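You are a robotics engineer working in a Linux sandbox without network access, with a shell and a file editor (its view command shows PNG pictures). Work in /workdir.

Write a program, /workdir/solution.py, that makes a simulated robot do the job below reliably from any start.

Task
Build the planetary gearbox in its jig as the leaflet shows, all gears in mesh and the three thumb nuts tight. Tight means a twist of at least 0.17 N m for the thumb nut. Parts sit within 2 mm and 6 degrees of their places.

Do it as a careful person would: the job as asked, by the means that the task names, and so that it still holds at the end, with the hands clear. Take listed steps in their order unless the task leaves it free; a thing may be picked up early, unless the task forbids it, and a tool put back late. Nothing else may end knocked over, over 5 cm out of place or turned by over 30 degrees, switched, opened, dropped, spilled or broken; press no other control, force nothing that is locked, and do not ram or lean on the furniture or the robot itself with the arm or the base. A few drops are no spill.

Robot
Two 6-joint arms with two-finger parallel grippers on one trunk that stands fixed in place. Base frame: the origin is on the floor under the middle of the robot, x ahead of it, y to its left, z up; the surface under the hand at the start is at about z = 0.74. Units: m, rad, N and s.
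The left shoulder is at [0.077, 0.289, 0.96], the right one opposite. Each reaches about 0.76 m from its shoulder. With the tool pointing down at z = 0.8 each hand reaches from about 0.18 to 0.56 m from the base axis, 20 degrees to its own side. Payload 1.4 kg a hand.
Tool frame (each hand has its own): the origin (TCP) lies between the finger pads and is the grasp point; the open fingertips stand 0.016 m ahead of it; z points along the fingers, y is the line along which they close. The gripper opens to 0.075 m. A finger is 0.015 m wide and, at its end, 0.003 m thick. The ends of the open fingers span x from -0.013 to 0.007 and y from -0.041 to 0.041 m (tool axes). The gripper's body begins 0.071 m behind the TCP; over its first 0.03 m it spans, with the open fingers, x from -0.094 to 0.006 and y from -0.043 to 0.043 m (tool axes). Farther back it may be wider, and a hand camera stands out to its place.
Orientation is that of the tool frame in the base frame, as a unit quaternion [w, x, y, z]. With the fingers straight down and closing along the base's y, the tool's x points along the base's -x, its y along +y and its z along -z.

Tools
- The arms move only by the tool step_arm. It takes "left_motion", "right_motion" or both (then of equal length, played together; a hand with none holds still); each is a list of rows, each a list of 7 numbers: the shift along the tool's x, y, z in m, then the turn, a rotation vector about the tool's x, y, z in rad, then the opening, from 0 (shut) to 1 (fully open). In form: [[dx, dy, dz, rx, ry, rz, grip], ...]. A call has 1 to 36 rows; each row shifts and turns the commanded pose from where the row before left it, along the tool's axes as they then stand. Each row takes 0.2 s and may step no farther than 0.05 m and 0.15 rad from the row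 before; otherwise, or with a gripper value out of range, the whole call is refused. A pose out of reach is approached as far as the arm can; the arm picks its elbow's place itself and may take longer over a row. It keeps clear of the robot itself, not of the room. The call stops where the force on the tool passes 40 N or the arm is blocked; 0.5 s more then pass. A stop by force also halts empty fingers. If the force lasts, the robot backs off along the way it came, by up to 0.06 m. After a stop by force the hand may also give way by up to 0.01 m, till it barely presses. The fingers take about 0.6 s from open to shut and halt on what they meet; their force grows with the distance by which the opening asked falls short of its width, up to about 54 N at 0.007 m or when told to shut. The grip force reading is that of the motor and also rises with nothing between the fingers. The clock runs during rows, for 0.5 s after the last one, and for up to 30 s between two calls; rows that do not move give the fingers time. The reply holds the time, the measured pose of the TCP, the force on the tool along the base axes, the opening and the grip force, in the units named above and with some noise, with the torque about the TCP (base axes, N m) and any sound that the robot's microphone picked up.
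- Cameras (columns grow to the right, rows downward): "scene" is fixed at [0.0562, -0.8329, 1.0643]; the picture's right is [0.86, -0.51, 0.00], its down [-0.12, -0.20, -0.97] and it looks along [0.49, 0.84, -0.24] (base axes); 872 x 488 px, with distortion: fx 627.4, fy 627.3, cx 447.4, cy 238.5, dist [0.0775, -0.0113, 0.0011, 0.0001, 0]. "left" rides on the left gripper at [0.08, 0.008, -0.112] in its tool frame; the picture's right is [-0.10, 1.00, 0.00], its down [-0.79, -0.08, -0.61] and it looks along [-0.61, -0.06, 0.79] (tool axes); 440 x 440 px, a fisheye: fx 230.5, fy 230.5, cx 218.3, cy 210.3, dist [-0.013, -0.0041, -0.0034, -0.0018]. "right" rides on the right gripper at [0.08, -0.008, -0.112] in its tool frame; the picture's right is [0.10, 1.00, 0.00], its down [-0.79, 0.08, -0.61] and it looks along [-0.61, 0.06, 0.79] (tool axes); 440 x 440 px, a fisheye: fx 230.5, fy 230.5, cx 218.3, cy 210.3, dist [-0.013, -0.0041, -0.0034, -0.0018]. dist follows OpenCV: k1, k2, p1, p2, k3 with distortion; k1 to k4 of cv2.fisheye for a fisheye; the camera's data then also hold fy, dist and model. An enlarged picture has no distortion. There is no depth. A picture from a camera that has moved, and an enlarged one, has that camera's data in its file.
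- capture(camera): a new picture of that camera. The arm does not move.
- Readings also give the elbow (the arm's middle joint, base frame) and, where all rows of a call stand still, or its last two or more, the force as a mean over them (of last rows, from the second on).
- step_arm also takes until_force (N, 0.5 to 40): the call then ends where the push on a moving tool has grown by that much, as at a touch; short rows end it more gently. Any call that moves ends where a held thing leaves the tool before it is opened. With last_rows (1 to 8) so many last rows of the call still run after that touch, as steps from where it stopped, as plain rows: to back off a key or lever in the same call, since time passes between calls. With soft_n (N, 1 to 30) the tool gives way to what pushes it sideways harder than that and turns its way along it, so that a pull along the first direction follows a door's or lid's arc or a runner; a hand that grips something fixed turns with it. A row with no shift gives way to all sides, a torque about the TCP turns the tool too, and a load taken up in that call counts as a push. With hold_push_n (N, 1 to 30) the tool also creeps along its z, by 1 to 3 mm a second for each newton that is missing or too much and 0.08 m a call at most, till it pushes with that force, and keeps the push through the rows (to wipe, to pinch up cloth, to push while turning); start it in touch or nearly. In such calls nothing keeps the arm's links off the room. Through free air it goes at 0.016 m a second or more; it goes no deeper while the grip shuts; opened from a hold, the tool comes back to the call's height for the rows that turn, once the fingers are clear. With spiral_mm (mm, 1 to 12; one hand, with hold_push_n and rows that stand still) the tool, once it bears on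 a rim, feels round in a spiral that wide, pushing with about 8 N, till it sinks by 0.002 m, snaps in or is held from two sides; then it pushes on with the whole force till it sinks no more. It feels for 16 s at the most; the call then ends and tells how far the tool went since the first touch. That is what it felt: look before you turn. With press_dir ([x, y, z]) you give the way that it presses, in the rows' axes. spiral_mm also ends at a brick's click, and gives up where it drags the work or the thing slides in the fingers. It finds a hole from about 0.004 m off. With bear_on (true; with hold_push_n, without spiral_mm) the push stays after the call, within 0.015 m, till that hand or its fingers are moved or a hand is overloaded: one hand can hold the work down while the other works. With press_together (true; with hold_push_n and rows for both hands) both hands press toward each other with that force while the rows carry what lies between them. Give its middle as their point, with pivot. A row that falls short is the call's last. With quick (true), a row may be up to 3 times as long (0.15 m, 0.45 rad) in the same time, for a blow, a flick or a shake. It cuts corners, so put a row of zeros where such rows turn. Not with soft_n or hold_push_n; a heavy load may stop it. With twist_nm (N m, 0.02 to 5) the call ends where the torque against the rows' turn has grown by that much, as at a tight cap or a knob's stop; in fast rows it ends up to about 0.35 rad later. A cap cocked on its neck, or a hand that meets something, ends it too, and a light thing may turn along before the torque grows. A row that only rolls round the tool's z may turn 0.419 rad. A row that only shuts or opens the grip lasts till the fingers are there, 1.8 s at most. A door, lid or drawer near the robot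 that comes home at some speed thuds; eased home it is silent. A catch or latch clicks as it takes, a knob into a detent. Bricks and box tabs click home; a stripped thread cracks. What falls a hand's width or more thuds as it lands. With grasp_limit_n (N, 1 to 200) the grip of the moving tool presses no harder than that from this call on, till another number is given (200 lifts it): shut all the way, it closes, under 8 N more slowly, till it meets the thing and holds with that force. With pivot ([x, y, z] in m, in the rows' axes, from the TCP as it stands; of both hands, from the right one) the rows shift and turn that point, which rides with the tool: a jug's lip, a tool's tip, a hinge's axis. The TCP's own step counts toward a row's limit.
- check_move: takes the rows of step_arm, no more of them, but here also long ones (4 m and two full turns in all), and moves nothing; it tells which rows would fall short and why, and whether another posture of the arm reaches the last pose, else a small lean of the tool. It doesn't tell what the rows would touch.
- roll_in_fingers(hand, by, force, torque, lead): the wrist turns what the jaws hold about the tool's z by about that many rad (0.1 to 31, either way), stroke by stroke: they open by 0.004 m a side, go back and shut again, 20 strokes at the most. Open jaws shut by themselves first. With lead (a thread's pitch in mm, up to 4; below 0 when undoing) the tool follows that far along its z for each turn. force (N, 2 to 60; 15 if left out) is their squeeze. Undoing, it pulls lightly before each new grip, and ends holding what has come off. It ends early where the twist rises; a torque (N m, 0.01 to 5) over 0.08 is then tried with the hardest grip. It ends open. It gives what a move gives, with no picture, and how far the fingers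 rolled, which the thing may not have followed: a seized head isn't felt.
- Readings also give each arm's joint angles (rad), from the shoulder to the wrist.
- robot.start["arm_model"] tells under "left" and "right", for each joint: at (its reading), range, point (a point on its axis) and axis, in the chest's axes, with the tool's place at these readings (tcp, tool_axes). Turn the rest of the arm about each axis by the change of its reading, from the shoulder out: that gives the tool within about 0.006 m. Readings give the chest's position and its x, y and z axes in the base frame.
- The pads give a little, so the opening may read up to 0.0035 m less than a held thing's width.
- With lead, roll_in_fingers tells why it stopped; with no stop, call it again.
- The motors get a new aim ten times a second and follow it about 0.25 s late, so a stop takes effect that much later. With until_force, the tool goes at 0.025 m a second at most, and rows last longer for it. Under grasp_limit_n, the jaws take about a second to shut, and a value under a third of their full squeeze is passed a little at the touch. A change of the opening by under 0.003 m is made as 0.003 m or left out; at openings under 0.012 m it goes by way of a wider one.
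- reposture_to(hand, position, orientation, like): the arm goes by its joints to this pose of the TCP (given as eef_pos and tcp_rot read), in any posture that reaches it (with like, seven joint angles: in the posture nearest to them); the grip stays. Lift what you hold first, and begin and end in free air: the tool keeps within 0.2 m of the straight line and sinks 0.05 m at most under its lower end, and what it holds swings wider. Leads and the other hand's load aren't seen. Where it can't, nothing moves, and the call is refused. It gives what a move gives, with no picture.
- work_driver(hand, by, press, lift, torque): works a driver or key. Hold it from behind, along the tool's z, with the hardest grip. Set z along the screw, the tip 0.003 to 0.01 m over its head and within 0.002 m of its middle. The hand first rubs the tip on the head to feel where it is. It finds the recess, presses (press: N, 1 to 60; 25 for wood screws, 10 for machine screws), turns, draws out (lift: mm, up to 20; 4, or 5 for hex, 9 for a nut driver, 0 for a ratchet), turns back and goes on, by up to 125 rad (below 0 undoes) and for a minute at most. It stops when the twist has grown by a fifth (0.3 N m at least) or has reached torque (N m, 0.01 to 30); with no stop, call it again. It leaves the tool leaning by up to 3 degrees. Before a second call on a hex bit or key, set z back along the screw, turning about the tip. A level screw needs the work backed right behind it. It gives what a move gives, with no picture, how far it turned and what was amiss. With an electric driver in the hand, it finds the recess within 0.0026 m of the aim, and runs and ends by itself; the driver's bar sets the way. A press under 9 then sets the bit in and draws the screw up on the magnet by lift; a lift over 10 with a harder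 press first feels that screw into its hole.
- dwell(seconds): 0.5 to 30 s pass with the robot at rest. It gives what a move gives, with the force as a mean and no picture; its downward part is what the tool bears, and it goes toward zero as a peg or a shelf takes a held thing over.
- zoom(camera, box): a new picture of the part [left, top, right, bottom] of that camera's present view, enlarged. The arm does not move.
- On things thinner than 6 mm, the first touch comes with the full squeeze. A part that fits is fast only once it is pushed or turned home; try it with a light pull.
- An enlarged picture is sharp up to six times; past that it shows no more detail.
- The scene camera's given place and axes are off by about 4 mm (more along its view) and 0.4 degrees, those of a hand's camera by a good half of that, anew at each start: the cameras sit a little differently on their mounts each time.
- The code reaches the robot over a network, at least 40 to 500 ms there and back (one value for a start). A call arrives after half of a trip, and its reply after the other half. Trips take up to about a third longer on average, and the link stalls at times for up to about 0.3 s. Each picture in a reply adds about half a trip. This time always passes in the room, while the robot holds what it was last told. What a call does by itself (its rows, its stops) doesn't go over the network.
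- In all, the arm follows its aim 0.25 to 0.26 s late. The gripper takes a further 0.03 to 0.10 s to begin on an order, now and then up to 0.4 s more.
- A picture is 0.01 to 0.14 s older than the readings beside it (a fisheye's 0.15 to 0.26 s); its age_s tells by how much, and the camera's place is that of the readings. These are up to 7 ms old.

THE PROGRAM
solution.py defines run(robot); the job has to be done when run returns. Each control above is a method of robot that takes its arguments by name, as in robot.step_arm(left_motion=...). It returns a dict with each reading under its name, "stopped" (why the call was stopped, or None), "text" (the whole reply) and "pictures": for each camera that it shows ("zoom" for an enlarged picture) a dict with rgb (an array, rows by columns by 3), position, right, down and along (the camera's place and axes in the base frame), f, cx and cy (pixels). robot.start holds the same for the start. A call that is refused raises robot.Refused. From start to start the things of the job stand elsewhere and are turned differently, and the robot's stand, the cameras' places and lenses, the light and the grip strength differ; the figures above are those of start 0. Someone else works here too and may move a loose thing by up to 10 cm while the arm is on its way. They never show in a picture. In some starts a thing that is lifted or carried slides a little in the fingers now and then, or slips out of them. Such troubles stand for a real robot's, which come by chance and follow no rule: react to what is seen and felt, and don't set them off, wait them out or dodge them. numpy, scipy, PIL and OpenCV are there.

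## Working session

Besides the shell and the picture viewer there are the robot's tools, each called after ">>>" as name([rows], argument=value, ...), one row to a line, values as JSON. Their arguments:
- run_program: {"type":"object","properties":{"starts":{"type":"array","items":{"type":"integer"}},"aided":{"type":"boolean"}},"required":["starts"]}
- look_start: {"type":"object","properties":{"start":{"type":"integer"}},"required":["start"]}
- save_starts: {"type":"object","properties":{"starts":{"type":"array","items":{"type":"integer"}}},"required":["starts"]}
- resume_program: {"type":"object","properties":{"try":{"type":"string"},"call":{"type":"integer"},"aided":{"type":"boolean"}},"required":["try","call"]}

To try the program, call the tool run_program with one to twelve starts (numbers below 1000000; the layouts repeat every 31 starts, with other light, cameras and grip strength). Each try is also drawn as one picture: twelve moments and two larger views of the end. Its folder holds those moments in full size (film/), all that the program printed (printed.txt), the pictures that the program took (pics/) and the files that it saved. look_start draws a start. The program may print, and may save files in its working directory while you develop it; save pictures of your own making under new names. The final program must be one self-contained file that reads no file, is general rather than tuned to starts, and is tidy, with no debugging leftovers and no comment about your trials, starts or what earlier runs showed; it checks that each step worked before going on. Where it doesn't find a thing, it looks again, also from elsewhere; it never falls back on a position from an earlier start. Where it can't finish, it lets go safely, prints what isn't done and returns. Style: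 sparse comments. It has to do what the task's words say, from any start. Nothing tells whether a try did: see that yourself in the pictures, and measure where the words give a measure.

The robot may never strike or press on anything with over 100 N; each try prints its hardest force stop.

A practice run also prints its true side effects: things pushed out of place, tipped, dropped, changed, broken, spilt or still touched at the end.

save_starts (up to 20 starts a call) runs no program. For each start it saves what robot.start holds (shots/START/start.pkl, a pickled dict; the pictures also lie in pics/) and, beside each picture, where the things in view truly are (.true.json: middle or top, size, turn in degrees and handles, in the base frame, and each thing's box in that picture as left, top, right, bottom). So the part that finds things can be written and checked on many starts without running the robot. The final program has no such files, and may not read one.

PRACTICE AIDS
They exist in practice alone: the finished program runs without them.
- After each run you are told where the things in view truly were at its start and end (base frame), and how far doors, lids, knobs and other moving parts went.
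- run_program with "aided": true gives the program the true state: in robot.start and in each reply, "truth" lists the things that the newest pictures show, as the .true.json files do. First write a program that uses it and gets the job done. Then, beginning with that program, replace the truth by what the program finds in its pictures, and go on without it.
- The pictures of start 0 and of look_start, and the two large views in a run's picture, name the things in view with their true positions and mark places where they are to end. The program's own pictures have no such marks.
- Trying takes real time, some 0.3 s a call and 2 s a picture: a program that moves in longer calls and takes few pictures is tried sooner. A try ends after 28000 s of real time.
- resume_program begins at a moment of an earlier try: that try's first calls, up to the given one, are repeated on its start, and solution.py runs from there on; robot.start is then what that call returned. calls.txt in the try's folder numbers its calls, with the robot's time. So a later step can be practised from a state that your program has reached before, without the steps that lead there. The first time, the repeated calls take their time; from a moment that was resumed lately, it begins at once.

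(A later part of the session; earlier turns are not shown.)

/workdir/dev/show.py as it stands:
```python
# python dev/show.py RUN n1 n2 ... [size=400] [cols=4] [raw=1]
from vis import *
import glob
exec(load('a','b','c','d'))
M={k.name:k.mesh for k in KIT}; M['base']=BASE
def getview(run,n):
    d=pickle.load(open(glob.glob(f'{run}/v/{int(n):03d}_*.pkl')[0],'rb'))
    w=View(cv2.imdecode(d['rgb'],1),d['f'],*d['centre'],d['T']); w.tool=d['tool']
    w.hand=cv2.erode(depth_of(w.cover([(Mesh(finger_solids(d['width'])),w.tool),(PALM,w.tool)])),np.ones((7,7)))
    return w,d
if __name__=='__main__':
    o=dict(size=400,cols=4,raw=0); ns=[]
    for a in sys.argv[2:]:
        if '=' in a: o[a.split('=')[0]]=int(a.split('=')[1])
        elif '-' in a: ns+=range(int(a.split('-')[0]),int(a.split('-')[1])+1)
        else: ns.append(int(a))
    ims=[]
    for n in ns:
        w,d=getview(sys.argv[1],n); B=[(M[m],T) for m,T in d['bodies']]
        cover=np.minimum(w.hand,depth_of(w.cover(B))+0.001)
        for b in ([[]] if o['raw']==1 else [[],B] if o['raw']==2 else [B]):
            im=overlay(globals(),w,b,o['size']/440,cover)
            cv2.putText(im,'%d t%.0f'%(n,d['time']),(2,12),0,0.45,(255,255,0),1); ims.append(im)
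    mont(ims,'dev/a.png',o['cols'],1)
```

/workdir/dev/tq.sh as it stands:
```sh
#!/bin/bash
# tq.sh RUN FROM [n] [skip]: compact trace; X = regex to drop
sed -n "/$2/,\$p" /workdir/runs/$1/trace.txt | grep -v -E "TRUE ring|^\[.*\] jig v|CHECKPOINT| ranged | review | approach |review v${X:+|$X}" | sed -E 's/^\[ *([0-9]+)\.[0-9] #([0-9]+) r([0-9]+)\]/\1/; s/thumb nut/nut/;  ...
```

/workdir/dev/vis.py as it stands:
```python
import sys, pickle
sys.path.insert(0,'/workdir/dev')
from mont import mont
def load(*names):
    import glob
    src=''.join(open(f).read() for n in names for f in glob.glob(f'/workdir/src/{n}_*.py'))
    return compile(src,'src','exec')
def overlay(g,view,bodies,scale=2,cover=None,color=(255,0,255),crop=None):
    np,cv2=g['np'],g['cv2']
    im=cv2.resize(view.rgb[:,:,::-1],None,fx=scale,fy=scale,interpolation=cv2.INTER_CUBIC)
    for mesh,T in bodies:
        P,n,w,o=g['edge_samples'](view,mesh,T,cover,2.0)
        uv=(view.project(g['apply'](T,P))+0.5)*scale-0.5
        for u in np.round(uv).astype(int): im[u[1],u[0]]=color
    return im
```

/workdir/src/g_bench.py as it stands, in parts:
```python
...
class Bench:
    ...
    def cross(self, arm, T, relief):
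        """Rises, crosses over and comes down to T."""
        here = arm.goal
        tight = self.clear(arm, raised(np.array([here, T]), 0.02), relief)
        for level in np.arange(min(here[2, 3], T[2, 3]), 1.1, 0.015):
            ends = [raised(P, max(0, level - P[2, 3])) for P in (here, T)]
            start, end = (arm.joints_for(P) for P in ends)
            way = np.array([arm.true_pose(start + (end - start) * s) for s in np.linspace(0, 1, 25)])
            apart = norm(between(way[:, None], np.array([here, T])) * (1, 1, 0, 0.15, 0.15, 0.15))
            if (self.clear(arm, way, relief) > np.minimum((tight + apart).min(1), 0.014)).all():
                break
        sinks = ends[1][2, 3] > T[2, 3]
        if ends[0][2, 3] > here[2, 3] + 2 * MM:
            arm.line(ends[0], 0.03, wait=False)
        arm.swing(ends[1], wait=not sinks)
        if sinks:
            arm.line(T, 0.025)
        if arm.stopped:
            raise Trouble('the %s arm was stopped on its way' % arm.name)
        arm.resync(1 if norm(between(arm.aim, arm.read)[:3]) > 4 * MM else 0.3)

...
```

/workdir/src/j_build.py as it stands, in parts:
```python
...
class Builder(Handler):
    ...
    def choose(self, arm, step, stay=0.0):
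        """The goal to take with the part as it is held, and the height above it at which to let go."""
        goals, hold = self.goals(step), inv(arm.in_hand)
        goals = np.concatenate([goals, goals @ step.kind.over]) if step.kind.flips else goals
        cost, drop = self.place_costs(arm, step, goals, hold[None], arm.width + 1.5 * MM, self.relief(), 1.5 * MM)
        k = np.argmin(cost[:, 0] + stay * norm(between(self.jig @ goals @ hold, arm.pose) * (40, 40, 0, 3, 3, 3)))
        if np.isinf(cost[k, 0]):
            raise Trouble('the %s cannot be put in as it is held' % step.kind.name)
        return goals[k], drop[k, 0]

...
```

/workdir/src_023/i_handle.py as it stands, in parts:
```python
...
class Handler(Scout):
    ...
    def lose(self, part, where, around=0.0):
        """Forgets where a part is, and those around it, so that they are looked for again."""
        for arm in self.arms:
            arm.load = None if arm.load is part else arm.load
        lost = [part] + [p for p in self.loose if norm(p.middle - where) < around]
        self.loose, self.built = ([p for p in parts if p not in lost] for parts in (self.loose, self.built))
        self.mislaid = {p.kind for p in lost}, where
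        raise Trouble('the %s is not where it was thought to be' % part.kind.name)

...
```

>>> run_program(starts=[124,142,143,144,146,150,151,152,153,154,126,132], aided=true)

```text
start 124: the program ran to its end; ended at 1697 s after 1056 calls; force stops 0; side effects: none; picture: runs/027_start124/film.png
truly, at the start (base frame, m): output bearing middle [0.363, -0.307, 0.758], turned -96.0 degrees; output carrier middle [0.615, -0.1, 0.772], turned 86.0 degrees; middle carrier middle [0.48, -0.227, 0.77], turned -110.0 degrees; middle sun gear middle [0.373, 0.047, 0.768], turned 140.0 degrees; input sun gear middle [0.388, -0.019, 0.77], turned 109.0 degrees; planet gear middle [0.445, 0.346, 0.746], turned -27.0 degrees; planet gear middle [0.505, 0.306, 0.76], turned 88.0 degrees; planet gear middle [0.397, 0.248, 0.76], turned 176.0 degrees; planet gear middle [0.384, 0.31, 0.76], turned 31.0 degrees; planet gear middle [0.454, 0.265, 0.76], turned 156.0 degrees; planet gear middle [0.435, 0.132, 0.76], turned 73.0 degrees; ring gear middle [0.61, 0.285, 0.764], turned 135.0 degrees; ring gear middle [0.556, 0.119, 0.764], turned -94.0 degrees; gearbox spider middle [0.563, -0.308, 0.767], turned -82.0 degrees; hand crank middle [0.409, -0.158, 0.768], turned 48.0 degrees; thumb nut middle [0.369, -0.39, 0.75], turned 114.0 degrees
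truly, at the end (base frame, m): output bearing middle [0.49, -0.03, 0.776], turned -139.0 degrees; output carrier middle [0.484, -0.031, 0.778], turned 99.0 degrees; middle carrier middle [0.495, -0.03, 0.806], turned -83.0 degrees; middle sun gear middle [0.49, -0.03, 0.799], turned 96.0 degrees; input sun gear middle [0.49, -0.03, 0.819], turned 147.0 degrees; planet gear middle [0.466, -0.034, 0.791], turned 25.0 degrees; planet gear middle [0.505, -0.049, 0.791], turned -3.0 degrees; planet gear middle [0.475, -0.011, 0.809], turned -150.0 degrees; planet gear middle [0.48, -0.052, 0.809], turned 30.0 degrees; planet gear middle [0.498, -0.008, 0.791], turned 147.0 degrees; planet gear middle [0.513, -0.027, 0.809], turned 152.0 degrees; ring gear middle [0.486, -0.023, 0.788], turned 30.0 degrees; ring gear middle [0.497, -0.03, 0.807], turned -90.0 degrees; gearbox spider middle [0.483, -0.019, 0.82], turned 30.0 degrees; hand crank middle [0.501, -0.024, 0.839], turned 27.0 degrees; thumb nut middle [0.542, -0.03, 0.83], turned -129.0 degrees
The gearbox is built and its thumb nuts are tight.

start 142: the program ran to its end; ended at 2713 s after 1674 calls; force stops 0; side effects: none; picture: runs/027_start142/film.png
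truly, at the start (base frame, m): output bearing middle [0.45, -0.337, 0.752], turned -146.0 degrees; output carrier middle [0.603, 0.061, 0.772], turned 74.0 degrees; middle carrier middle [0.48, -0.177, 0.77], turned -110.0 degrees; middle sun gear middle [0.356, 0.034, 0.768], turned -78.0 degrees; input sun gear middle [0.307, -0.031, 0.751], turned 133.0 degrees; planet gear middle [0.382, 0.139, 0.76], turned -39.0 degrees; planet gear middle [0.403, 0.295, 0.76], turned -142.0 degrees; planet gear middle [0.434, 0.169, 0.76], turned -45.0 degrees; planet gear middle [0.37, 0.089, 0.76], turned 16.0 degrees; planet gear middle [0.399, 0.362, 0.76], turned 11.0 degrees; planet gear middle [0.363, 0.205, 0.76], turned 66.0 degrees; ring gear middle [0.553, 0.354, 0.764], turned 96.0 degrees; ring gear middle [0.556, 0.169, 0.764], turned -94.0 degrees; gearbox spider middle [0.563, -0.258, 0.767], turned -82.0 degrees; hand crank middle [0.445, -0.257, 0.768], turned -39.0 degrees; thumb nut middle [0.39, -0.213, 0.761], turned -90.0 degrees
truly, at the end (base frame, m): output bearing middle [0.516, -0.014, 0.776], turned -45.0 degrees; output carrier middle [0.512, -0.009, 0.778], turned 37.0 degrees; middle carrier middle [0.521, -0.01, 0.806], turned -53.0 degrees; middle sun gear middle [0.516, -0.014, 0.799], turned -53.0 degrees; input sun gear middle [0.516, -0.014, 0.819], turned 157.0 degrees; planet gear middle [0.494, -0.005, 0.809], turned -68.0 degrees; planet gear middle [0.507, -0.036, 0.791], turned -126.0 degrees; planet gear middle [0.502, 0.005, 0.791], turned -38.0 degrees; planet gear middle [0.54, -0.011, 0.791], turned 23.0 degrees; planet gear middle [0.519, -0.038, 0.809], turned -7.0 degrees; planet gear middle [0.535, 0.001, 0.809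], turned 22.0 degrees; ring gear middle [0.512, -0.007, 0.788], turned 28.0 degrees; ring gear middle [0.524, -0.014, 0.807], turned -92.0 degrees; gearbox spider middle [0.51, -0.002, 0.82], turned 28.0 degrees; hand crank middle [0.462, -0.289, 0.768], turned -41.0 degrees; thumb nut middle [0.488, -0.058, 0.83], turned -24.0 degrees
Stopped: dev time cap. Not done: crank.

start 143: the program ran to its end; ended at 1660 s after 1120 calls; force stops 0; side effects: none; picture: runs/027_start143/film.png
truly, at the start (base frame, m): output bearing middle [0.515, -0.192, 0.758], turned -90.0 degrees; output carrier middle [0.644, -0.248, 0.772], turned 112.0 degrees; middle carrier middle [0.53, -0.277, 0.77], turned -110.0 degrees; middle sun gear middle [0.437, -0.106, 0.768], turned -28.0 degrees; input sun gear middle [0.411, -0.268, 0.77], turned 133.0 degrees; planet gear middle [0.449, 0.096, 0.76], turned 170.0 degrees; planet gear middle [0.437, 0.045, 0.76], turned -112.0 degrees; planet gear middle [0.502, 0.019, 0.76], turned -114.0 degrees; planet gear middle [0.417, 0.145, 0.76], turned 177.0 degrees; planet gear middle [0.407, 0.289, 0.746], turned -154.0 degrees; planet gear middle [0.412, 0.24, 0.76], turned 23.0 degrees; ring gear middle [0.608, 0.264, 0.764], turned -58.0 degrees; ring gear middle [0.606, 0.069, 0.764], turned -94.0 degrees; gearbox spider middle [0.613, -0.358, 0.767], turned -82.0 degrees; hand crank middle [0.52, -0.373, 0.768], turned 111.0 degrees; thumb nut middle [0.441, -0.42, 0.761], turned -62.0 degrees
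truly, at the end (base frame, m): output bearing middle [0.54, -0.08, 0.776], turned -75.0 degrees; output carrier middle [0.535, -0.083, 0.778], turned 119.0 degrees; middle carrier middle [0.543, -0.075, 0.806], turned -34.0 degrees; middle sun gear middle [0.54, -0.08, 0.799], turned -33.0 degrees; input sun gear middle [0.54, -0.08, 0.819], turned 133.0 degrees; planet gear middle [0.54, -0.056, 0.791], turned -165.0 degrees; planet gear middle [0.519, -0.092, 0.791], turned -133.0 degrees; planet gear middle [0.516, -0.078, 0.809], turned -97.0 degrees; planet gear middle [0.56, -0.092, 0.791], turned 105.0 degrees; planet gear middle [0.55, -0.102, 0.809], turned -126.0 degrees; planet gear middle [0.553, -0.06, 0.809], turned -6.0 degrees; ring gear middle [0.548, -0.08, 0.807], turned -90.0 degrees; ring gear middle [0.548, -0.08, 0.788], turned -90.0 degrees; gearbox spider middle [0.534, -0.069, 0.82], turned 30.0 degrees; hand crank middle [0.527, -0.083, 0.839], turned -167.0 degrees; thumb nut middle [0.514, -0.125, 0.83], turned -51.0 degrees
The gearbox is built and its thumb nuts are tight.

start 144: the program ran to its end; ended at 1732 s after 1241 calls; force stops 0; side effects: none; picture: runs/027_start144/film.png
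truly, at the start (base frame, m): output bearing middle [0.456, -0.053, 0.758], turned 75.0 degrees; output carrier middle [0.668, -0.279, 0.774], turned -78.0 degrees; middle carrier middle [0.58, -0.327, 0.77], turned -110.0 degrees; middle sun gear middle [0.549, -0.023, 0.768], turned 152.0 degrees; input sun gear middle [0.511, -0.528, 0.751], turned 124.0 degrees; planet gear middle [0.556, 0.06, 0.76], turned -103.0 degrees; planet gear middle [0.691, 0.232, 0.752], turned 158.0 degrees; planet gear middle [0.485, 0.095, 0.76], turned 95.0 degrees; planet gear middle [0.458, 0.161, 0.76], turned 36.0 degrees; planet gear middle [0.52, 0.233, 0.746], turned -166.0 degrees; planet gear middle [0.484, -0.14, 0.76], turned -123.0 degrees; ring gear middle [0.674, 0.143, 0.764], turned 0.0 degrees; ring gear middle [0.656, 0.019, 0.764], turned -94.0 degrees; gearbox spider middle [0.663, -0.408, 0.767], turned -82.0 degrees; hand crank middle [0.541, -0.432, 0.768], turned 170.0 degrees; thumb nut middle [0.48, -0.234, 0.761], turned 53.0 degrees
truly, at the end (base frame, m): output bearing middle [0.59, -0.13, 0.776], turned 91.0 degrees; output carrier middle [0.594, -0.127, 0.778], turned -58.0 degrees; middle carrier middle [0.594, -0.126, 0.806], turned -50.0 degrees; middle sun gear middle [0.589, -0.13, 0.799], turned 129.0 degrees; input sun gear middle [0.59, -0.13, 0.819], turned -111.0 degrees; planet gear middle [0.567, -0.121, 0.809], turned -155.0 degrees; planet gear middle [0.593, -0.153, 0.809], turned 175.0 degrees; planet gear middle [0.61, -0.117, 0.791], turned 70.0 degrees; planet gear middle [0.591, -0.154, 0.791], turned 39.0 degrees; planet gear middle [0.608, -0.115, 0.809], turned 115.0 degrees; planet gear middle [0.568, -0.119, 0.791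], turned -138.0 degrees; ring gear middle [0.585, -0.123, 0.788], turned 30.0 degrees; ring gear middle [0.597, -0.13, 0.807], turned -90.0 degrees; gearbox spider middle [0.583, -0.119, 0.82], turned 30.0 degrees; hand crank middle [0.577, -0.132, 0.839], turned -170.0 degrees; thumb nut middle [0.564, -0.085, 0.83], turned 128.0 degrees
The gearbox is built and its thumb nuts are tight.

start 146: the program ran to its end; ended at 1892 s after 1354 calls; force stops 1, the hardest at 40 N; side effects: none; picture: runs/027_start146/film.png
truly, at the start (base frame, m): output bearing middle [0.464, -0.15, 0.758], turned 36.0 degrees; output carrier middle [0.668, -0.279, 0.774], turned -78.0 degrees; middle carrier middle [0.58, -0.327, 0.77], turned -110.0 degrees; middle sun gear middle [0.47, -0.29, 0.768], turned -137.0 degrees; input sun gear middle [0.607, -0.245, 0.77], turned -166.0 degrees; planet gear middle [0.535, 0.21, 0.76], turned -54.0 degrees; planet gear middle [0.447, -0.071, 0.754], turned -127.0 degrees; planet gear middle [0.58, 0.067, 0.76], turned -170.0 degrees; planet gear middle [0.447, 0.164, 0.754], turned -157.0 degrees; planet gear middle [0.457, -0.023, 0.76], turned -38.0 degrees; planet gear middle [0.447, -0.237, 0.754], turned -68.0 degrees; ring gear middle [0.666, 0.194, 0.764], turned 19.0 degrees; ring gear middle [0.685, 0.013, 0.764], turned 97.0 degrees; gearbox spider middle [0.663, -0.408, 0.767], turned -82.0 degrees; hand crank middle [0.539, -0.505, 0.754], turned -131.0 degrees; thumb nut middle [0.558, -0.389, 0.761], turned -171.0 degrees
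truly, at the end (base frame, m): output bearing middle [0.592, -0.13, 0.776], turned 73.0 degrees; output carrier middle [0.597, -0.127, 0.778], turned -58.0 degrees; middle carrier middle [0.596, -0.127, 0.806], turned -51.0 degrees; middle sun gear middle [0.592, -0.13, 0.799], turned -53.0 degrees; input sun gear middle [0.592, -0.13, 0.819], turned 155.0 degrees; planet gear middle [0.596, -0.154, 0.809], turned -64.0 degrees; planet gear middle [0.569, -0.122, 0.809], turned 56.0 degrees; planet gear middle [0.571, -0.119, 0.791], turned 162.0 degrees; planet gear middle [0.592, -0.155, 0.791], turned 102.0 degrees; planet gear middle [0.612, -0.118, 0.791], turned -16.0 degrees; planet gear middle [0.611, -0.115, 0.809], turned 86.0 degrees; ring gear middle [0.6, -0.13, 0.788], turned -90.0 degrees; ring gear middle [0.588, -0.123, 0.807], turned 30.0 degrees; gearbox spider middle [0.585, -0.119, 0.82], turned 30.0 degrees; hand crank middle [0.581, -0.138, 0.839], turned -146.0 degrees; thumb nut middle [0.644, -0.13, 0.83], turned -166.0 degrees
The gearbox is built and its thumb nuts are tight.

start 150: the program ran to its end; ended at 1506 s after 1198 calls; force stops 5, the hardest at 40 N; side effects: none; picture: runs/027_start150/film.png
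truly, at the start (base frame, m): output bearing middle [0.562, 0.208, 0.758], turned 18.0 degrees; output carrier middle [0.668, -0.129, 0.774], turned -78.0 degrees; middle carrier middle [0.58, -0.177, 0.77], turned -110.0 degrees; middle sun gear middle [0.471, 0.02, 0.768], turned -110.0 degrees; input sun gear middle [0.495, -0.162, 0.77], turned -99.0 degrees; planet gear middle [0.511, 0.206, 0.76], turned 20.0 degrees; planet gear middle [0.488, -0.033, 0.76], turned 18.0 degrees; planet gear middle [0.515, 0.368, 0.76], turned -89.0 degrees; planet gear middle [0.446, 0.322, 0.753], turned 112.0 degrees; planet gear middle [0.512, 0.157, 0.76], turned -169.0 degrees; planet gear middle [0.444, 0.076, 0.753], turned -51.0 degrees; ring gear middle [0.673, 0.337, 0.764], turned 170.0 degrees; ring gear middle [0.662, 0.195, 0.764], turned -106.0 degrees; gearbox spider middle [0.663, -0.258, 0.767], turned -82.0 degrees; hand crank middle [0.538, -0.35, 0.754], turned 173.0 degrees; thumb nut middle [0.5, -0.105, 0.761], turned 125.0 degrees
truly, at the end (base frame, m): output bearing middle [0.561, 0.021, 0.782], turned -91.0 degrees; middle carrier middle [0.567, 0.017, 0.812], turned -137.0 degrees; middle sun gear middle [0.563, 0.021, 0.805], turned 163.0 degrees; input sun gear middle [0.565, 0.021, 0.825], turned 132.0 degrees; planet gear middle [0.571, 0.044, 0.814], turned -31.0 degrees; planet gear middle [0.565, -0.003, 0.797], turned -167.0 degrees; planet gear middle [0.541, 0.016, 0.817], turned -1.0 degrees; planet gear middle [0.581, 0.035, 0.795], turned 104.0 degrees; planet gear middle [0.58, 0.003, 0.813], turned 119.0 degrees; ring gear middle [0.554, 0.025, 0.794], turned 63.0 degrees; ring gear middle [0.564, 0.014, 0.813], turned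 -177.0 degrees; gearbox spider middle [0.575, 0.029, 0.825], turned -57.0 degrees; hand crank middle [0.538, -0.35, 0.754], turned 173.0 degrees; thumb nut middle [0.61, 0.05, 0.837], turned -54.0 degrees; thumb nut middle [0.49, -0.259, 0.761], turned -90.0 degrees; thumb nut middle [0.519, 0.045, 0.84], turned 40.0 degrees
Stopped: the gearbox does not show in its jig. Not done: thumb nut, thumb nut, crank.

start 151: the program ran to its end; ended at 1634 s after 1195 calls; force stops 0; side effects: none; picture: runs/027_start151/film.png
truly, at the start (base frame, m): output bearing middle [0.424, -0.309, 0.758], turned 91.0 degrees; output carrier middle [0.598, -0.147, 0.772], turned -174.0 degrees; middle carrier middle [0.53, -0.227, 0.77], turned -110.0 degrees; middle sun gear middle [0.441, -0.022, 0.768], turned -6.0 degrees; input sun gear middle [0.484, -0.152, 0.77], turned -6.0 degrees; planet gear middle [0.561, 0.264, 0.76], turned 176.0 degrees; planet gear middle [0.556, 0.347, 0.746], turned 76.0 degrees; planet gear middle [0.55, 0.129, 0.76], turned 144.0 degrees; planet gear middle [0.439, 0.346, 0.746], turned 36.0 degrees; planet gear middle [0.493, 0.139, 0.76], turned -70.0 degrees; planet gear middle [0.391, 0.177, 0.753], turned 91.0 degrees; ring gear middle [0.685, 0.31, 0.758], turned -110.0 degrees; ring gear middle [0.639, 0.126, 0.764], turned -5.0 degrees; gearbox spider middle [0.613, -0.308, 0.767], turned -82.0 degrees; hand crank middle [0.518, -0.317, 0.768], turned 76.0 degrees; thumb nut middle [0.427, 0.057, 0.761], turned 13.0 degrees
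truly, at the end (base frame, m): output bearing middle [0.539, -0.029, 0.776], turned 161.0 degrees; middle carrier middle [0.544, -0.028, 0.806], turned -70.0 degrees; middle sun gear middle [0.539, -0.03, 0.799], turned -10.0 degrees; input sun gear middle [0.539, -0.03, 0.819], turned -10.0 degrees; planet gear middle [0.52, -0.014, 0.809], turned 154.0 degrees; planet gear middle [0.547, -0.052, 0.791], turned 33.0 degrees; planet gear middle [0.561, -0.021, 0.809], turned 155.0 degrees; planet gear middle [0.515, -0.025, 0.791], turned 35.0 degrees; planet gear middle [0.554, -0.011, 0.791], turned -56.0 degrees; planet gear middle [0.534, -0.053, 0.809], turned -26.0 degrees; ring gear middle [0.546, -0.03, 0.807], turned -90.0 degrees; ring gear middle [0.546, -0.03, 0.788], turned -90.0 degrees; gearbox spider middle [0.532, -0.018, 0.82], turned 30.0 degrees; hand crank middle [0.547, -0.02, 0.839], turned 50.0 degrees; thumb nut middle [0.513, -0.074, 0.83], turned -1.0 degrees; thumb nut middle [0.513, 0.016, 0.83], turned -4.0 degrees
The gearbox is built and its thumb nuts are tight.

start 152: the program ran to its end; ended at 1518 s after 1103 calls; force stops 0; side effects: none; picture: runs/027_start152/film.png
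truly, at the start (base frame, m): output bearing middle [0.539, -0.435, 0.753], turned -6.0 degrees; output carrier middle [0.643, -0.231, 0.772], turned 137.0 degrees; middle carrier middle [0.53, -0.277, 0.77], turned -110.0 degrees; middle sun gear middle [0.489, -0.358, 0.768], turned 101.0 degrees; input sun gear middle [0.556, -0.209, 0.77], turned -14.0 degrees; planet gear middle [0.479, 0.024, 0.76], turned -97.0 degrees; planet gear middle [0.45, 0.083, 0.76], turned 50.0 degrees; planet gear middle [0.519, 0.069, 0.76], turned 82.0 degrees; planet gear middle [0.456, 0.292, 0.746], turned -10.0 degrees; planet gear middle [0.505, 0.295, 0.746], turned 11.0 degrees; planet gear middle [0.406, -0.069, 0.76], turned 179.0 degrees; ring gear middle [0.628, 0.284, 0.761], turned 84.0 degrees; ring gear middle [0.621, 0.14, 0.764], turned -170.0 degrees; gearbox spider middle [0.613, -0.358, 0.767], turned -82.0 degrees; hand crank middle [0.413, -0.379, 0.768], turned -122.0 degrees; thumb nut middle [0.503, -0.207, 0.761], turned 43.0 degrees
truly, at the end (base frame, m): output bearing middle [0.54, -0.08, 0.776], turned 73.0 degrees; output carrier middle [0.536, -0.084, 0.778], turned 137.0 degrees; middle carrier middle [0.546, -0.079, 0.806], turned -81.0 degrees; middle sun gear middle [0.54, -0.08, 0.799], turned 158.0 degrees; input sun gear middle [0.541, -0.08, 0.819], turned 35.0 degrees; planet gear middle [0.564, -0.085, 0.791], turned -138.0 degrees; planet gear middle [0.533, -0.057, 0.791], turned 100.0 degrees; planet gear middle [0.532, -0.102, 0.809], turned 118.0 degrees; planet gear middle [0.564, -0.076, 0.809], turned 59.0 degrees; planet gear middle [0.525, -0.061, 0.809], turned 27.0 degrees; planet gear middle [0.524, -0.098, 0.791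], turned -139.0 degrees; ring gear middle [0.536, -0.073, 0.807], turned 30.0 degrees; ring gear middle [0.536, -0.087, 0.788], turned 150.0 degrees; gearbox spider middle [0.534, -0.069, 0.82], turned 30.0 degrees; hand crank middle [0.53, -0.088, 0.839], turned -145.0 degrees; thumb nut middle [0.515, -0.035, 0.83], turned 31.0 degrees
The gearbox is built and its thumb nuts are tight.

start 153: the program ran to its end; ended at 1907 s after 1338 calls; force stops 1, the hardest at 40 N; side effects: none; picture: runs/027_start153/film.png
truly, at the start (base frame, m): output bearing middle [0.546, -0.18, 0.758], turned -103.0 degrees; output carrier middle [0.618, -0.229, 0.774], turned -78.0 degrees; middle carrier middle [0.53, -0.277, 0.77], turned -110.0 degrees; middle sun gear middle [0.414, -0.125, 0.768], turned 95.0 degrees; input sun gear middle [0.362, -0.276, 0.751], turned -89.0 degrees; planet gear middle [0.431, 0.206, 0.76], turned 141.0 degrees; planet gear middle [0.554, 0.289, 0.746], turned -2.0 degrees; planet gear middle [0.423, 0.024, 0.76], turned 88.0 degrees; planet gear middle [0.396, 0.263, 0.753], turned 80.0 degrees; planet gear middle [0.498, 0.067, 0.76], turned -48.0 degrees; planet gear middle [0.506, 0.295, 0.746], turned -134.0 degrees; ring gear middle [0.675, 0.254, 0.76], turned -138.0 degrees; ring gear middle [0.605, 0.105, 0.764], turned 6.0 degrees; gearbox spider middle [0.613, -0.358, 0.767], turned -82.0 degrees; hand crank middle [0.497, -0.449, 0.754], turned 152.0 degrees; thumb nut middle [0.514, -0.383, 0.761], turned 62.0 degrees
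truly, at the end (base frame, m): output bearing middle [0.537, -0.081, 0.776], turned -100.0 degrees; output carrier middle [0.542, -0.078, 0.778], turned -49.0 degrees; middle carrier middle [0.541, -0.077, 0.806], turned -43.0 degrees; middle sun gear middle [0.537, -0.081, 0.799], turned 138.0 degrees; input sun gear middle [0.537, -0.081, 0.819], turned 72.0 degrees; planet gear middle [0.514, -0.076, 0.809], turned 67.0 degrees; planet gear middle [0.545, -0.104, 0.809], turned 6.0 degrees; planet gear middle [0.556, -0.065, 0.791], turned 81.0 degrees; planet gear middle [0.554, -0.064, 0.809], turned -24.0 degrees; planet gear middle [0.515, -0.074, 0.791], turned -71.0 degrees; planet gear middle [0.542, -0.105, 0.791], turned -130.0 degrees; ring gear middle [0.533, -0.088, 0.807], turned 149.0 degrees; ring gear middle [0.534, -0.075, 0.788], turned 29.0 degrees; gearbox spider middle [0.531, -0.07, 0.82], turned 29.0 degrees; hand crank middle [0.524, -0.084, 0.839], turned -168.0 degrees; thumb nut middle [0.589, -0.082, 0.83], turned 102.0 degrees
The gearbox is built and its thumb nuts are tight.

start 154: the program ran to its end; ended at 1845 s after 1210 calls; force stops 0; side effects: none; picture: runs/027_start154/film.png
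truly, at the start (base frame, m): output bearing middle [0.493, -0.334, 0.758], turned 152.0 degrees; output carrier middle [0.689, -0.207, 0.772], turned 179.0 degrees; middle carrier middle [0.58, -0.277, 0.77], turned -110.0 degrees; middle sun gear middle [0.483, -0.408, 0.768], turned -78.0 degrees; input sun gear middle [0.496, -0.178, 0.77], turned 92.0 degrees; planet gear middle [0.46, 0.282, 0.753], turned -15.0 degrees; planet gear middle [0.554, 0.119, 0.76], turned -68.0 degrees; planet gear middle [0.515, 0.229, 0.76], turned -3.0 degrees; planet gear middle [0.543, 0.296, 0.746], turned -42.0 degrees; planet gear middle [0.447, -0.049, 0.754], turned -55.0 degrees; planet gear middle [0.461, 0.011, 0.76], turned 114.0 degrees; ring gear middle [0.665, 0.255, 0.764], turned -153.0 degrees; ring gear middle [0.655, 0.093, 0.764], turned -91.0 degrees; gearbox spider middle [0.663, -0.358, 0.767], turned -82.0 degrees; hand crank middle [0.592, -0.19, 0.768], turned 88.0 degrees; thumb nut middle [0.587, -0.46, 0.747], turned 110.0 degrees
truly, at the end (base frame, m): output bearing middle [0.59, -0.08, 0.776], turned -154.0 degrees; output carrier middle [0.59, -0.086, 0.778], turned -178.0 degrees; middle carrier middle [0.594, -0.077, 0.806], turned -50.0 degrees; middle sun gear middle [0.59, -0.08, 0.799], turned -110.0 degrees; input sun gear middle [0.59, -0.08, 0.819], turned 73.0 degrees; planet gear middle [0.608, -0.065, 0.809], turned -125.0 degrees; planet gear middle [0.61, -0.068, 0.791], turned -80.0 degrees; planet gear middle [0.594, -0.104, 0.809], turned -6.0 degrees; planet gear middle [0.568, -0.072, 0.809], turned -36.0 degrees; planet gear middle [0.591, -0.104, 0.791], turned -110.0 degrees; planet gear middle [0.569, -0.069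, 0.791], turned 69.0 degrees; ring gear middle [0.586, -0.087, 0.788], turned 150.0 degrees; ring gear middle [0.598, -0.081, 0.807], turned -90.0 degrees; gearbox spider middle [0.584, -0.069, 0.82], turned 30.0 degrees; hand crank middle [0.594, -0.068, 0.839], turned 73.0 degrees; thumb nut middle [0.564, -0.035, 0.83], turned 161.0 degrees
The gearbox is built and its thumb nuts are tight.

start 126: the program ran to its end; ended at 1624 s after 1045 calls; force stops 0; side effects: none; picture: runs/027_start126/film.png
truly, at the start (base frame, m): output bearing middle [0.407, -0.267, 0.758], turned 76.0 degrees; output carrier middle [0.518, -0.129, 0.774], turned -78.0 degrees; middle carrier middle [0.43, -0.177, 0.77], turned -110.0 degrees; middle sun gear middle [0.271, -0.074, 0.75], turned 121.0 degrees; input sun gear middle [0.408, -0.38, 0.751], turned 130.0 degrees; planet gear middle [0.294, 0.256, 0.753], turned 105.0 degrees; planet gear middle [0.356, 0.185, 0.76], turned -103.0 degrees; planet gear middle [0.307, 0.124, 0.76], turned -95.0 degrees; planet gear middle [0.353, 0.266, 0.76], turned -83.0 degrees; planet gear middle [0.4, 0.269, 0.76], turned -103.0 degrees; planet gear middle [0.345, 0.365, 0.76], turned 123.0 degrees; ring gear middle [0.505, 0.331, 0.764], turned -129.0 degrees; ring gear middle [0.506, 0.169, 0.764], turned -94.0 degrees; gearbox spider middle [0.513, -0.258, 0.767], turned -82.0 degrees; hand crank middle [0.304, 0.002, 0.768], turned -55.0 degrees; thumb nut middle [0.322, -0.211, 0.761], turned 3.0 degrees
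truly, at the end (base frame, m): output bearing middle [0.44, 0.02, 0.776], turned 119.0 degrees; output carrier middle [0.445, 0.023, 0.778], turned -65.0 degrees; middle carrier middle [0.445, 0.021, 0.806], turned -82.0 degrees; middle sun gear middle [0.439, 0.02, 0.799], turned -80.0 degrees; input sun gear middle [0.44, 0.02, 0.819], turned -30.0 degrees; planet gear middle [0.43, -0.002, 0.809], turned 30.0 degrees; planet gear middle [0.42, 0.034, 0.791], turned -65.0 degrees; planet gear middle [0.437, -0.003, 0.791], turned -94.0 degrees; planet gear middle [0.463, 0.023, 0.809], turned 0.0 degrees; planet gear middle [0.461, 0.03, 0.791], turned -36.0 degrees; planet gear middle [0.425, 0.039, 0.809], turned 179.0 degrees; ring gear middle [0.436, 0.013, 0.788], turned 150.0 degrees; ring gear middle [0.448, 0.02, 0.807], turned -90.0 degrees; gearbox spider middle [0.433, 0.031, 0.82], turned 30.0 degrees; hand crank middle [0.451, 0.013, 0.839], turned -31.0 degrees; thumb nut middle [0.492, 0.02, 0.83], turned 35.0 degrees
The gearbox is built and its thumb nuts are tight.

start 132: the program ran to its end; ended at 2580 s after 1436 calls; force stops 1, the hardest at 40 N; side effects: none; picture: runs/027_start132/film.png
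truly, at the start (base frame, m): output bearing middle [0.515, -0.092, 0.758], turned -90.0 degrees; output carrier middle [0.658, -0.135, 0.772], turned 1.0 degrees; middle carrier middle [0.53, -0.177, 0.77], turned -110.0 degrees; middle sun gear middle [0.421, -0.104, 0.768], turned 174.0 degrees; input sun gear middle [0.464, -0.157, 0.77], turned 11.0 degrees; planet gear middle [0.439, 0.104, 0.76], turned -96.0 degrees; planet gear middle [0.411, 0.274, 0.76], turned -39.0 degrees; planet gear middle [0.498, 0.367, 0.76], turned -92.0 degrees; planet gear middle [0.412, 0.39, 0.746], turned -18.0 degrees; planet gear middle [0.393, -0.001, 0.753], turned 91.0 degrees; planet gear middle [0.429, 0.206, 0.76], turned -178.0 degrees; ring gear middle [0.66, 0.362, 0.76], turned -61.0 degrees; ring gear middle [0.614, 0.194, 0.764], turned -148.0 degrees; gearbox spider middle [0.613, -0.258, 0.767], turned -82.0 degrees; hand crank middle [0.372, -0.27, 0.749], turned -99.0 degrees; thumb nut middle [0.395, -0.054, 0.75], turned -29.0 degrees
truly, at the end (base frame, m): output bearing middle [0.54, 0.02, 0.776], turned -135.0 degrees; middle carrier middle [0.544, 0.023, 0.806], turned -54.0 degrees; middle sun gear middle [0.54, 0.019, 0.799], turned -115.0 degrees; input sun gear middle [0.54, 0.019, 0.819], turned 85.0 degrees; planet gear middle [0.521, 0.005, 0.791], turned -62.0 degrees; planet gear middle [0.559, 0.033, 0.809], turned -88.0 degrees; planet gear middle [0.536, 0.043, 0.791], turned -95.0 degrees; planet gear middle [0.562, 0.01, 0.791], turned -126.0 degrees; planet gear middle [0.542, -0.004, 0.809], turned -118.0 degrees; planet gear middle [0.518, 0.029, 0.809], turned -149.0 degrees; ring gear middle [0.548, 0.019, 0.807], turned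 -90.0 degrees; ring gear middle [0.536, 0.013, 0.788], turned 150.0 degrees; gearbox spider middle [0.534, 0.031, 0.82], turned 30.0 degrees; hand crank middle [0.451, -0.096, 0.763], turned -162.0 degrees; thumb nut middle [0.515, 0.065, 0.83], turned 106.0 degrees; thumb nut middle [0.514, -0.025, 0.83], turned 89.0 degrees
solution.py:2261: RuntimeWarning: invalid value encountered in arccos
  T=part.T@hold; say('PICK',part.kind.name,arm.name,'lean %.0f'%(np.arccos(-T[2,2])/DEG),'in part %.0f'%(np.arccos(-abs(hold[2,2]) if part.kind.flips and hold[2,3]<0 else -hold[2,2])/DEG),'tilt %.0f'%(tilt_of(part.T)/DEG),'w',width*1e3,'slack',arm.slack(T))
Stopped: the crank cannot be got hold of the right way. Not done: crank.
```

```bash
cd /workdir; for d in runs/027_start*; do echo "== $d"; grep -E "TROUBLE|CRASH|NO JIG|JIG JUMP|MISPLACED|OFF COURSE|CLUTCH|DEFEAT|passed 40|blocked" $d/trace.txt | sed -E 's/^\[ *([0-9]+)\.[0-9] #([0-9]+) r([0-9]+)\]/\1/; s/is not where it was thought to be/lost/; s/ edge.*change//; s/the //; s/cannot be put in as it is held/held wrong/; s/arm was stopped on its way/stopped/' | cut -c1-70 | head -14 | tr '\n' ';'; echo; done 2>&1 | head -120
```

```text
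== runs/027_start124
269 TROUBLE planet lost;559 TROUBLE planet held wrong;672 TROUBLE right stopped;674 TROUBLE spider lost;688 TROUBLE right stopped;690 TROUBLE spider lost;1355 JIG JUMP v403 [9.2 -0.6 3.8 0.4 -0.1 0.2];1355 JIG JUMP v405 [-5.3 1.7 -2.4 0.0 -0.0 0.2];
== runs/027_start126
698 TROUBLE ring lost;
== runs/027_start132
145 TROUBLE bearing held wrong;596 JIG JUMP v213 [5.2 -1.3 3.1 -0.5 0.2 -0.1];601 JIG JUMP v214 [-5.1 2.4 -2.4 0.0 0.1 0.3];601 TROUBLE planet held wrong;646 JIG JUMP v222 [-3.2 3.6 -4.4 -0.2 -0.2 0.1];707  OFF COURSE [1.9 -0.6 10.3 -0.4 -0.5 1.0];1533 NO JIG v417 None;1533 NO JIG v418 None;1533 JIG JUMP v421 [5.0 -6.4 2.8 0.2 -0.0 0.4];1533 JIG JUMP v422 [-9.3 4.3 -1.7 -0.2 0.2 -0.2];1548 TROUBLE a thumb nut cannot be gripped;1553 NO JIG v424 None;1557 NO JIG v425 None;1566 NO JIG v427 None;
== runs/027_start142
248  OFF COURSE [3.2 -6.5 11.1 -0.2 -0.2 0.1];530 TROUBLE left stopped;531 TROUBLE ring lost;1750 TROUBLE thumb nut lost;1802  OFF COURSE [-0.6 4.2 26.6 27.2 161.0 2.1];1806 TROUBLE thumb nut held wrong;1886 JIG JUMP v490 [4.5 -9.7 5.0 -0.1 -0.1 0.1];1886 JIG JUMP v492 [-4.7 5.7 -1.8 -0.4 -0.1 0.1];2134 JIG JUMP v604 [7.0 -7.2 -0.5 -0.2 -0.6 -0.3];2145 TROUBLE a thumb nut cannot be gripped;2150 NO JIG v607 None;2154 NO JIG v608 None;2158 NO JIG v609 None;2164 NO JIG v610 None;
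== runs/027_start143
129 TROUBLE bearing held wrong;435  OFF COURSE [1.7 3.3 4.5 1.5 -0.9 0.7];554  OFF COURSE [9.3 -5.8 11.9 -67.7 -56.2 2.7];677  OFF COURSE [0.9 3.3 11.1 1.0 -0.7 0.7];
== runs/027_start144
809 JIG JUMP v296 [3.1 -5.0 1.4 0.1 0.1 -0.1];
== runs/027_start146
109 TROUBLE right stopped;111 TROUBLE bearing lost;186 TROUBLE right stopped;188 TROUBLE middle sun lost;421 TROUBLE ring held wrong;601 TROUBLE right stopped;604 TROUBLE planet lost;732 CLUTCH ring inf;732 TROUBLE ring lost;739 CLUTCH ring inf;739 TROUBLE ring lost;746 CLUTCH ring inf;746 TROUBLE ring lost;752 CLUTCH ring inf;
== runs/027_start150
195  OFF COURSE [3.4 3.8 8.7 1.1 -0.9 0.8];284  OFF COURSE [5.8 -1.5 10.5 -1.6 -1.4 0.3];418  OFF COURSE [1.0 1.5 3.0 0.3 -0.8 0.3];585 NO JIG v242 None;585  OFF COURSE [4.3 -0.4 15.9 11.1 -88.3 5.0];589 TROUBLE planet held wrong;627 NO JIG v260 None;751 JIG JUMP v318 [-0.6 6.0 0.8 -0.2 -0.1 0.1];764 JIG JUMP v321 [-0.8 6.9 1.0 -0.2 -0.0 0.1];791 JIG JUMP v327 [-0.5 6.5 0.9 -0.2 -0.0 0.1];805 JIG JUMP v330 [-0.6 6.7 0.3 -0.0 -0.1 0.0];820 JIG JUMP v333 [-0.5 6.3 0.6 -0.2 -0.0 0.1];834 JIG JUMP v336 [-0.8 6.7 0.5 0.0 -0.1 0.1];847 JIG JUMP v339 [-0.4 6.8 0.8 -0.0 -0.1 0.0];
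== runs/027_start151
238 TROUBLE planet lost;
== runs/027_start152
174 TROUBLE middle sun lost;1148  OFF COURSE [4.0 1.4 2.3 -0.7 -1.1 1.5];1185 NO JIG v425 None;1185 NO JIG v426 None;1185 NO JIG v429 None;1185 NO JIG v432 None;1185 NO JIG v435 None;1191 TROUBLE gearbox does not show in its jig;
== runs/027_start153
349 TROUBLE left stopped;351 TROUBLE ring lost;724  OFF COURSE [6.2 -2.4 9.5 2.8 -2.2 1.7];747  OFF COURSE [1.9 1.5 7.3 -0.1 -0.5 2.1];765  OFF COURSE [4.5 6.7 8.0 1.9 1.4 0.2];790  OFF COURSE [5.7 -10.9 8.4 -2.9 -2.2 2.5];793 TROUBLE ring does not go in;1522 NO JIG v476 None;1522 NO JIG v477 None;1522 JIG JUMP v480 [9.6 -2.2 1.8 0.2 0.3 0.3];1522 JIG JUMP v481 [-9.2 0.1 -1.7 0.2 -0.0 -0.6];1540 NO JIG v483 None;1540 JIG JUMP v484 [-12.0 -1.5 -1.7 0.2 0.0 -0.8];1540 NO JIG v486 None;
== runs/027_start154
519  OFF COURSE [-3.9 -2.1 5.2 -10.4 1.6 -0.8];524 TROUBLE planet held wrong;1103 JIG JUMP v361 [2.9 -6.4 0.0 0.2 0.1 -0.1];
```

```bash
cd /workdir; W=170 X="TRUE (planet|middle|input|output)| goal | jig v" dev/tq.sh 027_start150 "=== STEP 15" 75
```

```text
1004 === STEP 15 nut
1004 PICK nut left lean 34 in part 35 tilt 1 w 24.20 slack 0.79
1012 id v374 nut OK edge 0.61 col 0.70 n 459 tilt 0 [-91.6 -123.9 -17.6] low 752.9
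1017 lower [1.0 0.6 19.5 0.1 -0.2 -0.1] -> [0.3 0.5 -0.3 0.2 -0.1 -0.2] F [0.5 0.6 1.7]
1017 TRUE nut [-79.6 -125.5 -16.9] yaw 124 tilt 0
1018 picked width 23.8 [0.7 0.4 -1.8 0.0 -0.3 0.0] [0.1 0.6 -0.5]
1018 TRUE nut [-13.2 40.5 76.2] yaw 174 tilt 1
1027 held v378 nut edge 0.52 width 23.8 change [0.0 1.1 -0.8 0.7 0.3 1.1]
1027 TRUE nut [-13.5 41.9 67.2] yaw 176 tilt 0
1030 TRUE nut [-13.5 40.9 65.2] yaw 176 tilt 0
1031 TRUE nut [-12.5 40.8 62.2] yaw 176 tilt 0
1031 TRUE nut [-10.5 39.8 62.2] yaw 176 tilt 1
1033 lower [-0.3 0.1 5.8 0.0 -0.1 -0.2] -> [2.3 -1.3 1.4 -0.1 -0.9 0.2] F [-1.0 -0.3 6.9]
1033 held v383 nut edge 0.47 width 23.8 change [0.2 0.0 -0.4 0.1 0.1 0.2]
1033 OFF COURSE [3.0 1.1 3.4 -0.1 -1.0 0.2]
1033 TRUE nut [-10.3 43.3 69.0] yaw 176 tilt 1
1036 held v387 nut edge 0.51 width 23.8 change [-0.1 -0.0 0.1 -0.0 -0.0 -0.0]
1040 TRUE nut [-12.9 41.8 62.6] yaw 176 tilt 0
1042 TRUE nut [-11.9 39.8 65.6] yaw 176 tilt 0
1043 TRUE nut [-11.9 40.8 62.6] yaw 176 tilt 0
1044 lower [0.9 -0.9 6.0 -0.2 -0.3 0.0] -> [-0.8 -1.0 -0.6 -0.0 0.1 -0.0] F [-2.7 2.2 2.1]
1044 TRUE nut [-12.9 40.8 59.6] yaw 175 tilt 0
1044 held v392 nut edge 0.49 width 23.8 change [0.2 0.0 -0.1 0.5 0.2 0.9]
1044 on course [-1.2 -0.2 0.4 0.1 0.2 -1.0]
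1046 lower [-1.2 -0.2 0.5 0.1 0.2 -1.0] -> [-1.2 -0.4 0.6 0.0 0.0 -0.3] F [-3.9 2.4 -1.4]
1051 orbit -90 got -88 [1.3 -0.3 4.0] F [-0.3 1.5 2.1] twist 0.083 w 23.8
1051 release tilt 1 lean 36
1053 id v395 nut OK edge 0.61 col 0.54 n 491 tilt 0 [-26.0 44.9 57.6] low 825.6
1053 PLACED nut [0.0 0.0 -0.6 -0.2 -0.1 -11.3]
1053 SCREW left pitch 35 range 43 -89 [-26.0 45.0 50.9]
1076 NO JIG v400 edge 0.18 n 157 change None
1076 NO JIG v401 edge 0.16 n 192 change None
1076 NUT v403 0.03 z 50.65 [0.0 -0.0] tilt 0.1 jig [581.9 27.7]
1076 JIG JUMP v404 edge 0.62 n 319 change [5.9 -6.7 2.3 0.2 -0.3 0.1]
1076 JIG JUMP v405 edge 0.57 n 545 change [-9.9 6.4 0.5 -0.2 0.2 0.3]
1076 NUT v406 0.56 z 51.08 [0.4 -0.5] tilt 0.6 jig [587.8 21.0]
1080 STOP r2 the force on the tool changed 
1081 STOP r1 the force on the tool passed i
1081 TEXT ['stops so far: 1, the hardest at 40 N']
1082 TEXT ['stops so far: 1, the hardest at 40 N']
1083 TEXT ['stops so far: 1, the hardest at 40 N']
1084 TEXT ['stops so far: 1, the hardest at 40 N']
1084 TRUE gearbox spider [-33.7 8.5 51.4] yaw -41 tilt 0
1084 TRUE nut [-7.3 38.2 66.4] yaw -44 tilt 0
1089 TEXT ['stops so far: 1, the hardest at 40 N']
1089 orbit -132 got -132 [15.4 -6.6 13.6] F [-1.2 3.1 11.3] twist 0.136 w 23.6 drift [0.0 0.0 0.0 -1.8 -0.9 0.1 -3.0 -1.3 1.4]
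1089 TRUE gearbox spider [-22.6 17.4 51.4] yaw -38 tilt 11
1089 TRUE nut [4.9 49.0 60.3] yaw -42 tilt 11
1094 TEXT ['stops so far: 1, the hardest at 40 N']
1094 TRUE gearbox spider [-20.5 19.4 51.4] yaw -38 tilt 13
1094 TRUE nut [6.9 51.0 59.3] yaw -42 tilt 13
1094 NO JIG v407 edge 0.07 n 234 change None
1094 NO JIG v408 edge 0.14 n 534 change None
1094 NO SIDE VIEW
1094 TRUE gearbox spider [-28.5 20.5 49.4] yaw -39 tilt 5
1094 TRUE nut [-3.1 50.2 62.3] yaw -42 tilt 6
1094 NUT v409 0.02 z 50.02 [0.0 -0.0] tilt 0.1 jig [587.8 21.0]
1094 TRUE gearbox spider [-30.5 21.5 49.4] yaw -39 tilt 4
1094 TRUE nut [-5.1 51.2 63.3] yaw -42 tilt 4
1094 NO JIG v410 edge 0.10 n 105 change None
1094 TRUE gearbox spider [-27.5 21.4 49.4] yaw -40 tilt 5
1094 TRUE nut [-0.1 51.1 62.3] yaw -43 tilt 6
1094 NO JIG v411 edge 0.06 n 278 change None
1094 NO SIDE VIEW
1094 NUT v412 0.00 z 51.41 [0.0 0.0] tilt 0.0 jig [587.8 21.0]
1094 NO JIG v413 edge 0.17 n 104 change None
1094 NO JIG v414 edge 0.05 n 317 change None
1094 NO SIDE VIEW
1094 NUT v415 0.00 z 51.41 [0.0 0.0] tilt 0.0 jig [587.8 21.0]
1094 NO JIG v416 edge 0.17 n 99 change None
1101 STOP r7 the force on the tool passed i
1101 TEXT ['stops so far: 2, the hardest at 40 N']
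1101 TROUBLE the gearbox does not show in its jig
1101 SCREW left pitch 42 range 43 -93 [-26.0 45.0 50.7]
1103 STOP r5 the force on the tool passed i
```

```bash
cd /workdir; OMP_NUM_THREADS=1 python dev/show.py runs/027_start150 397-408 size=340 cols=4; python - <<'E'
import pickle, numpy as np
np.set_printoptions(precision=1,suppress=True,linewidth=200)
L=pickle.load(open('runs/027_start150/log.pkl','rb'))
for l in L:
    if 1052<l[0]<1090:
        t,n,read,aim,F,M,w,j=l
        print('%.1f'%t,n,read[:3,3]*1000,(read[:3,3]-aim[:3,3])*1000,F,'%.1f'%(w*1000),np.round(np.degrees(j),0))
E
grep -E "^\[10(5[3-9]|[67][0-9]|8[0-4])" runs/027_start150/trace.txt | grep -v "TRUE" | cut -c1-200
```

```text
1053.6 left [560.9  61.3 886.3] [-0.5 -1.  -0.1] [-1.8  1.1 -1.1] 32.9 [ 19.  55.  49.  56.  56. -63.]
1061.8 left [557.9  47.9 874.8] [-2.4 -1.4 -1.2] [ 5.5 -4.   0. ] 36.9 [ 32.  64.  34.  68. 122.  71.]
1064.6 left [556.   55.  880.1] [ 0.3 -0.6  0.2] [ 3.8 -1.7 -0.3] 36.9 [ 29.  42.  75.  26. 105.  23.]
1067.8 left [558.8  57.5 881.9] [ 0.6 -1.8  2.4] [-1.5  1.3  0.3] 36.9 [ 23.  41.  77.  23.  77. -18.]
1071.0 left [564.5  58.3 878. ] [ 1.1 -1.4  1.6] [-3.1  0.9 -0.6] 36.9 [ 20.  58.  44.  58.  57. -66.]
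1076.3 left [580.8  40.6 889.6] [14.5 -9.1 14.7] [-1.8  0.6  5.6] 37.0 [ 32.  67.  25.  68. 123.  72.]
1080.5 left [565.4  45.9 867.1] [-2.4  1.5  6.6] [ 2.9 -1.9 -0.6] 36.9 [ 32.  68.  26.  70. 123.  72.]
1081.8 left [568.5  45.5 857.2] [ 0.7  1.1 -3.3] [ 2.6 -2.   0.4] 36.9 [ 32.  70.  25.  70. 123.  72.]
1082.6 left [567.9  45.3 862.1] [0.1 0.9 1.6] [ 4.2 -2.2 -0.3] 36.9 [ 32.  69.  27.  69. 123.  71.]
1083.4 left [569.1  44.3 861.4] [ 1.3 -0.1  0.9] [-2.7  1.1 -1.7] 36.9 [ 32.  68.  27.  68. 123.  71.]
1084.7 left [572.2  42.5 868.2] [ 4.4 -1.9  7.7] [-3.2  0.1  3.8] 23.2 [ 32.  69.  24.  69. 123.  71.]
1089.1 left [587.1  50.8 877.6] [14.6 -8.6 19.3] [-1.2  3.1 11.3] 23.6 [ 19.  61.  39.  56.  55. -65.]
[1053.6 #819 r3712] jig v393 edge 0.59 n 483 change [2.1 1.2 0.3 -0.4 0.2 -0.3]
[1053.6 #820 r3714] jig v394 edge 0.72 n 475 change [-2.1 2.2 2.5 0.1 -0.0 0.7]
[1053.6 #821 r3716] identify v395 thumb nut OK edge 0.61 col 0.54 n 491 tilt 0 [-26.0 44.9 57.6] low 825.6
[1053.6 #821 r3716]  ranged v396 by -0.2 edge 0.58 n 75 miss 0.1 angle 116
[1053.6 #821 r3716] PLACED thumb nut [0.0 0.0 -0.6 -0.2 -0.1 -11.3]
[1053.6 #821 r3716] SCREW left pitch 35 range 43 -89 [-26.0 45.0 50.9]
[1064.6 #824 r3726] jig v397 edge 0.77 n 433 change [-0.7 1.6 1.2 0.3 -0.4 0.5]
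[1067.8 #826 r3730] jig v398 edge 0.71 n 451 change [1.0 0.3 -1.2 -0.2 0.2 -0.0]
[1071.0 #828 r3733] jig v399 edge 0.64 n 452 change [1.4 0.7 -0.2 -0.0 0.3 -0.2]
[1076.3 #830 r3753] NO JIG v400 edge 0.18 n 157 change None
[1076.3 #831 r3760] NO JIG v401 edge 0.16 n 192 change None
[1076.3 #832 r3766] jig v402 edge 0.63 n 462 change [-4.1 -0.3 2.8 0.0 -0.1 0.4]
[1076.3 #833 r3767] NUT v403 0.03 z 50.65 [0.0 -0.0] tilt 0.1 jig [581.9 27.7]
[1076.3 #834 r3769] JIG JUMP v404 edge 0.62 n 319 change [5.9 -6.7 2.3 0.2 -0.3 0.1]
[1076.3 #835 r3770] JIG JUMP v405 edge 0.57 n 545 change [-9.9 6.4 0.5 -0.2 0.2 0.3]
[1076.3 #836 r3772] NUT v406 0.56 z 51.08 [0.4 -0.5] tilt 0.6 jig [587.8 21.0]
[1080.5 #837 r3777] STOP stopped in row 2 (left hand): the force on the tool changed by as much as was asked; the commanded pose now lies on the row's line
[1081.8 #838 r3784] STOP stopped in row 1 (left hand): the force on the tool passed its limit at 40 N (the readings are from after the stop); the commanded
[1081.8 #838 r3784] TEXT ['stops so far: 1, the hardest at 40 N']
[1082.6 #839 r3786] TEXT ['stops so far: 1, the hardest at 40 N']
[1083.4 #840 r3786] TEXT ['stops so far: 1, the hardest at 40 N']
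[1084.7 #841 r3802] TEXT ['stops so far: 1, the hardest at 40 N']
```

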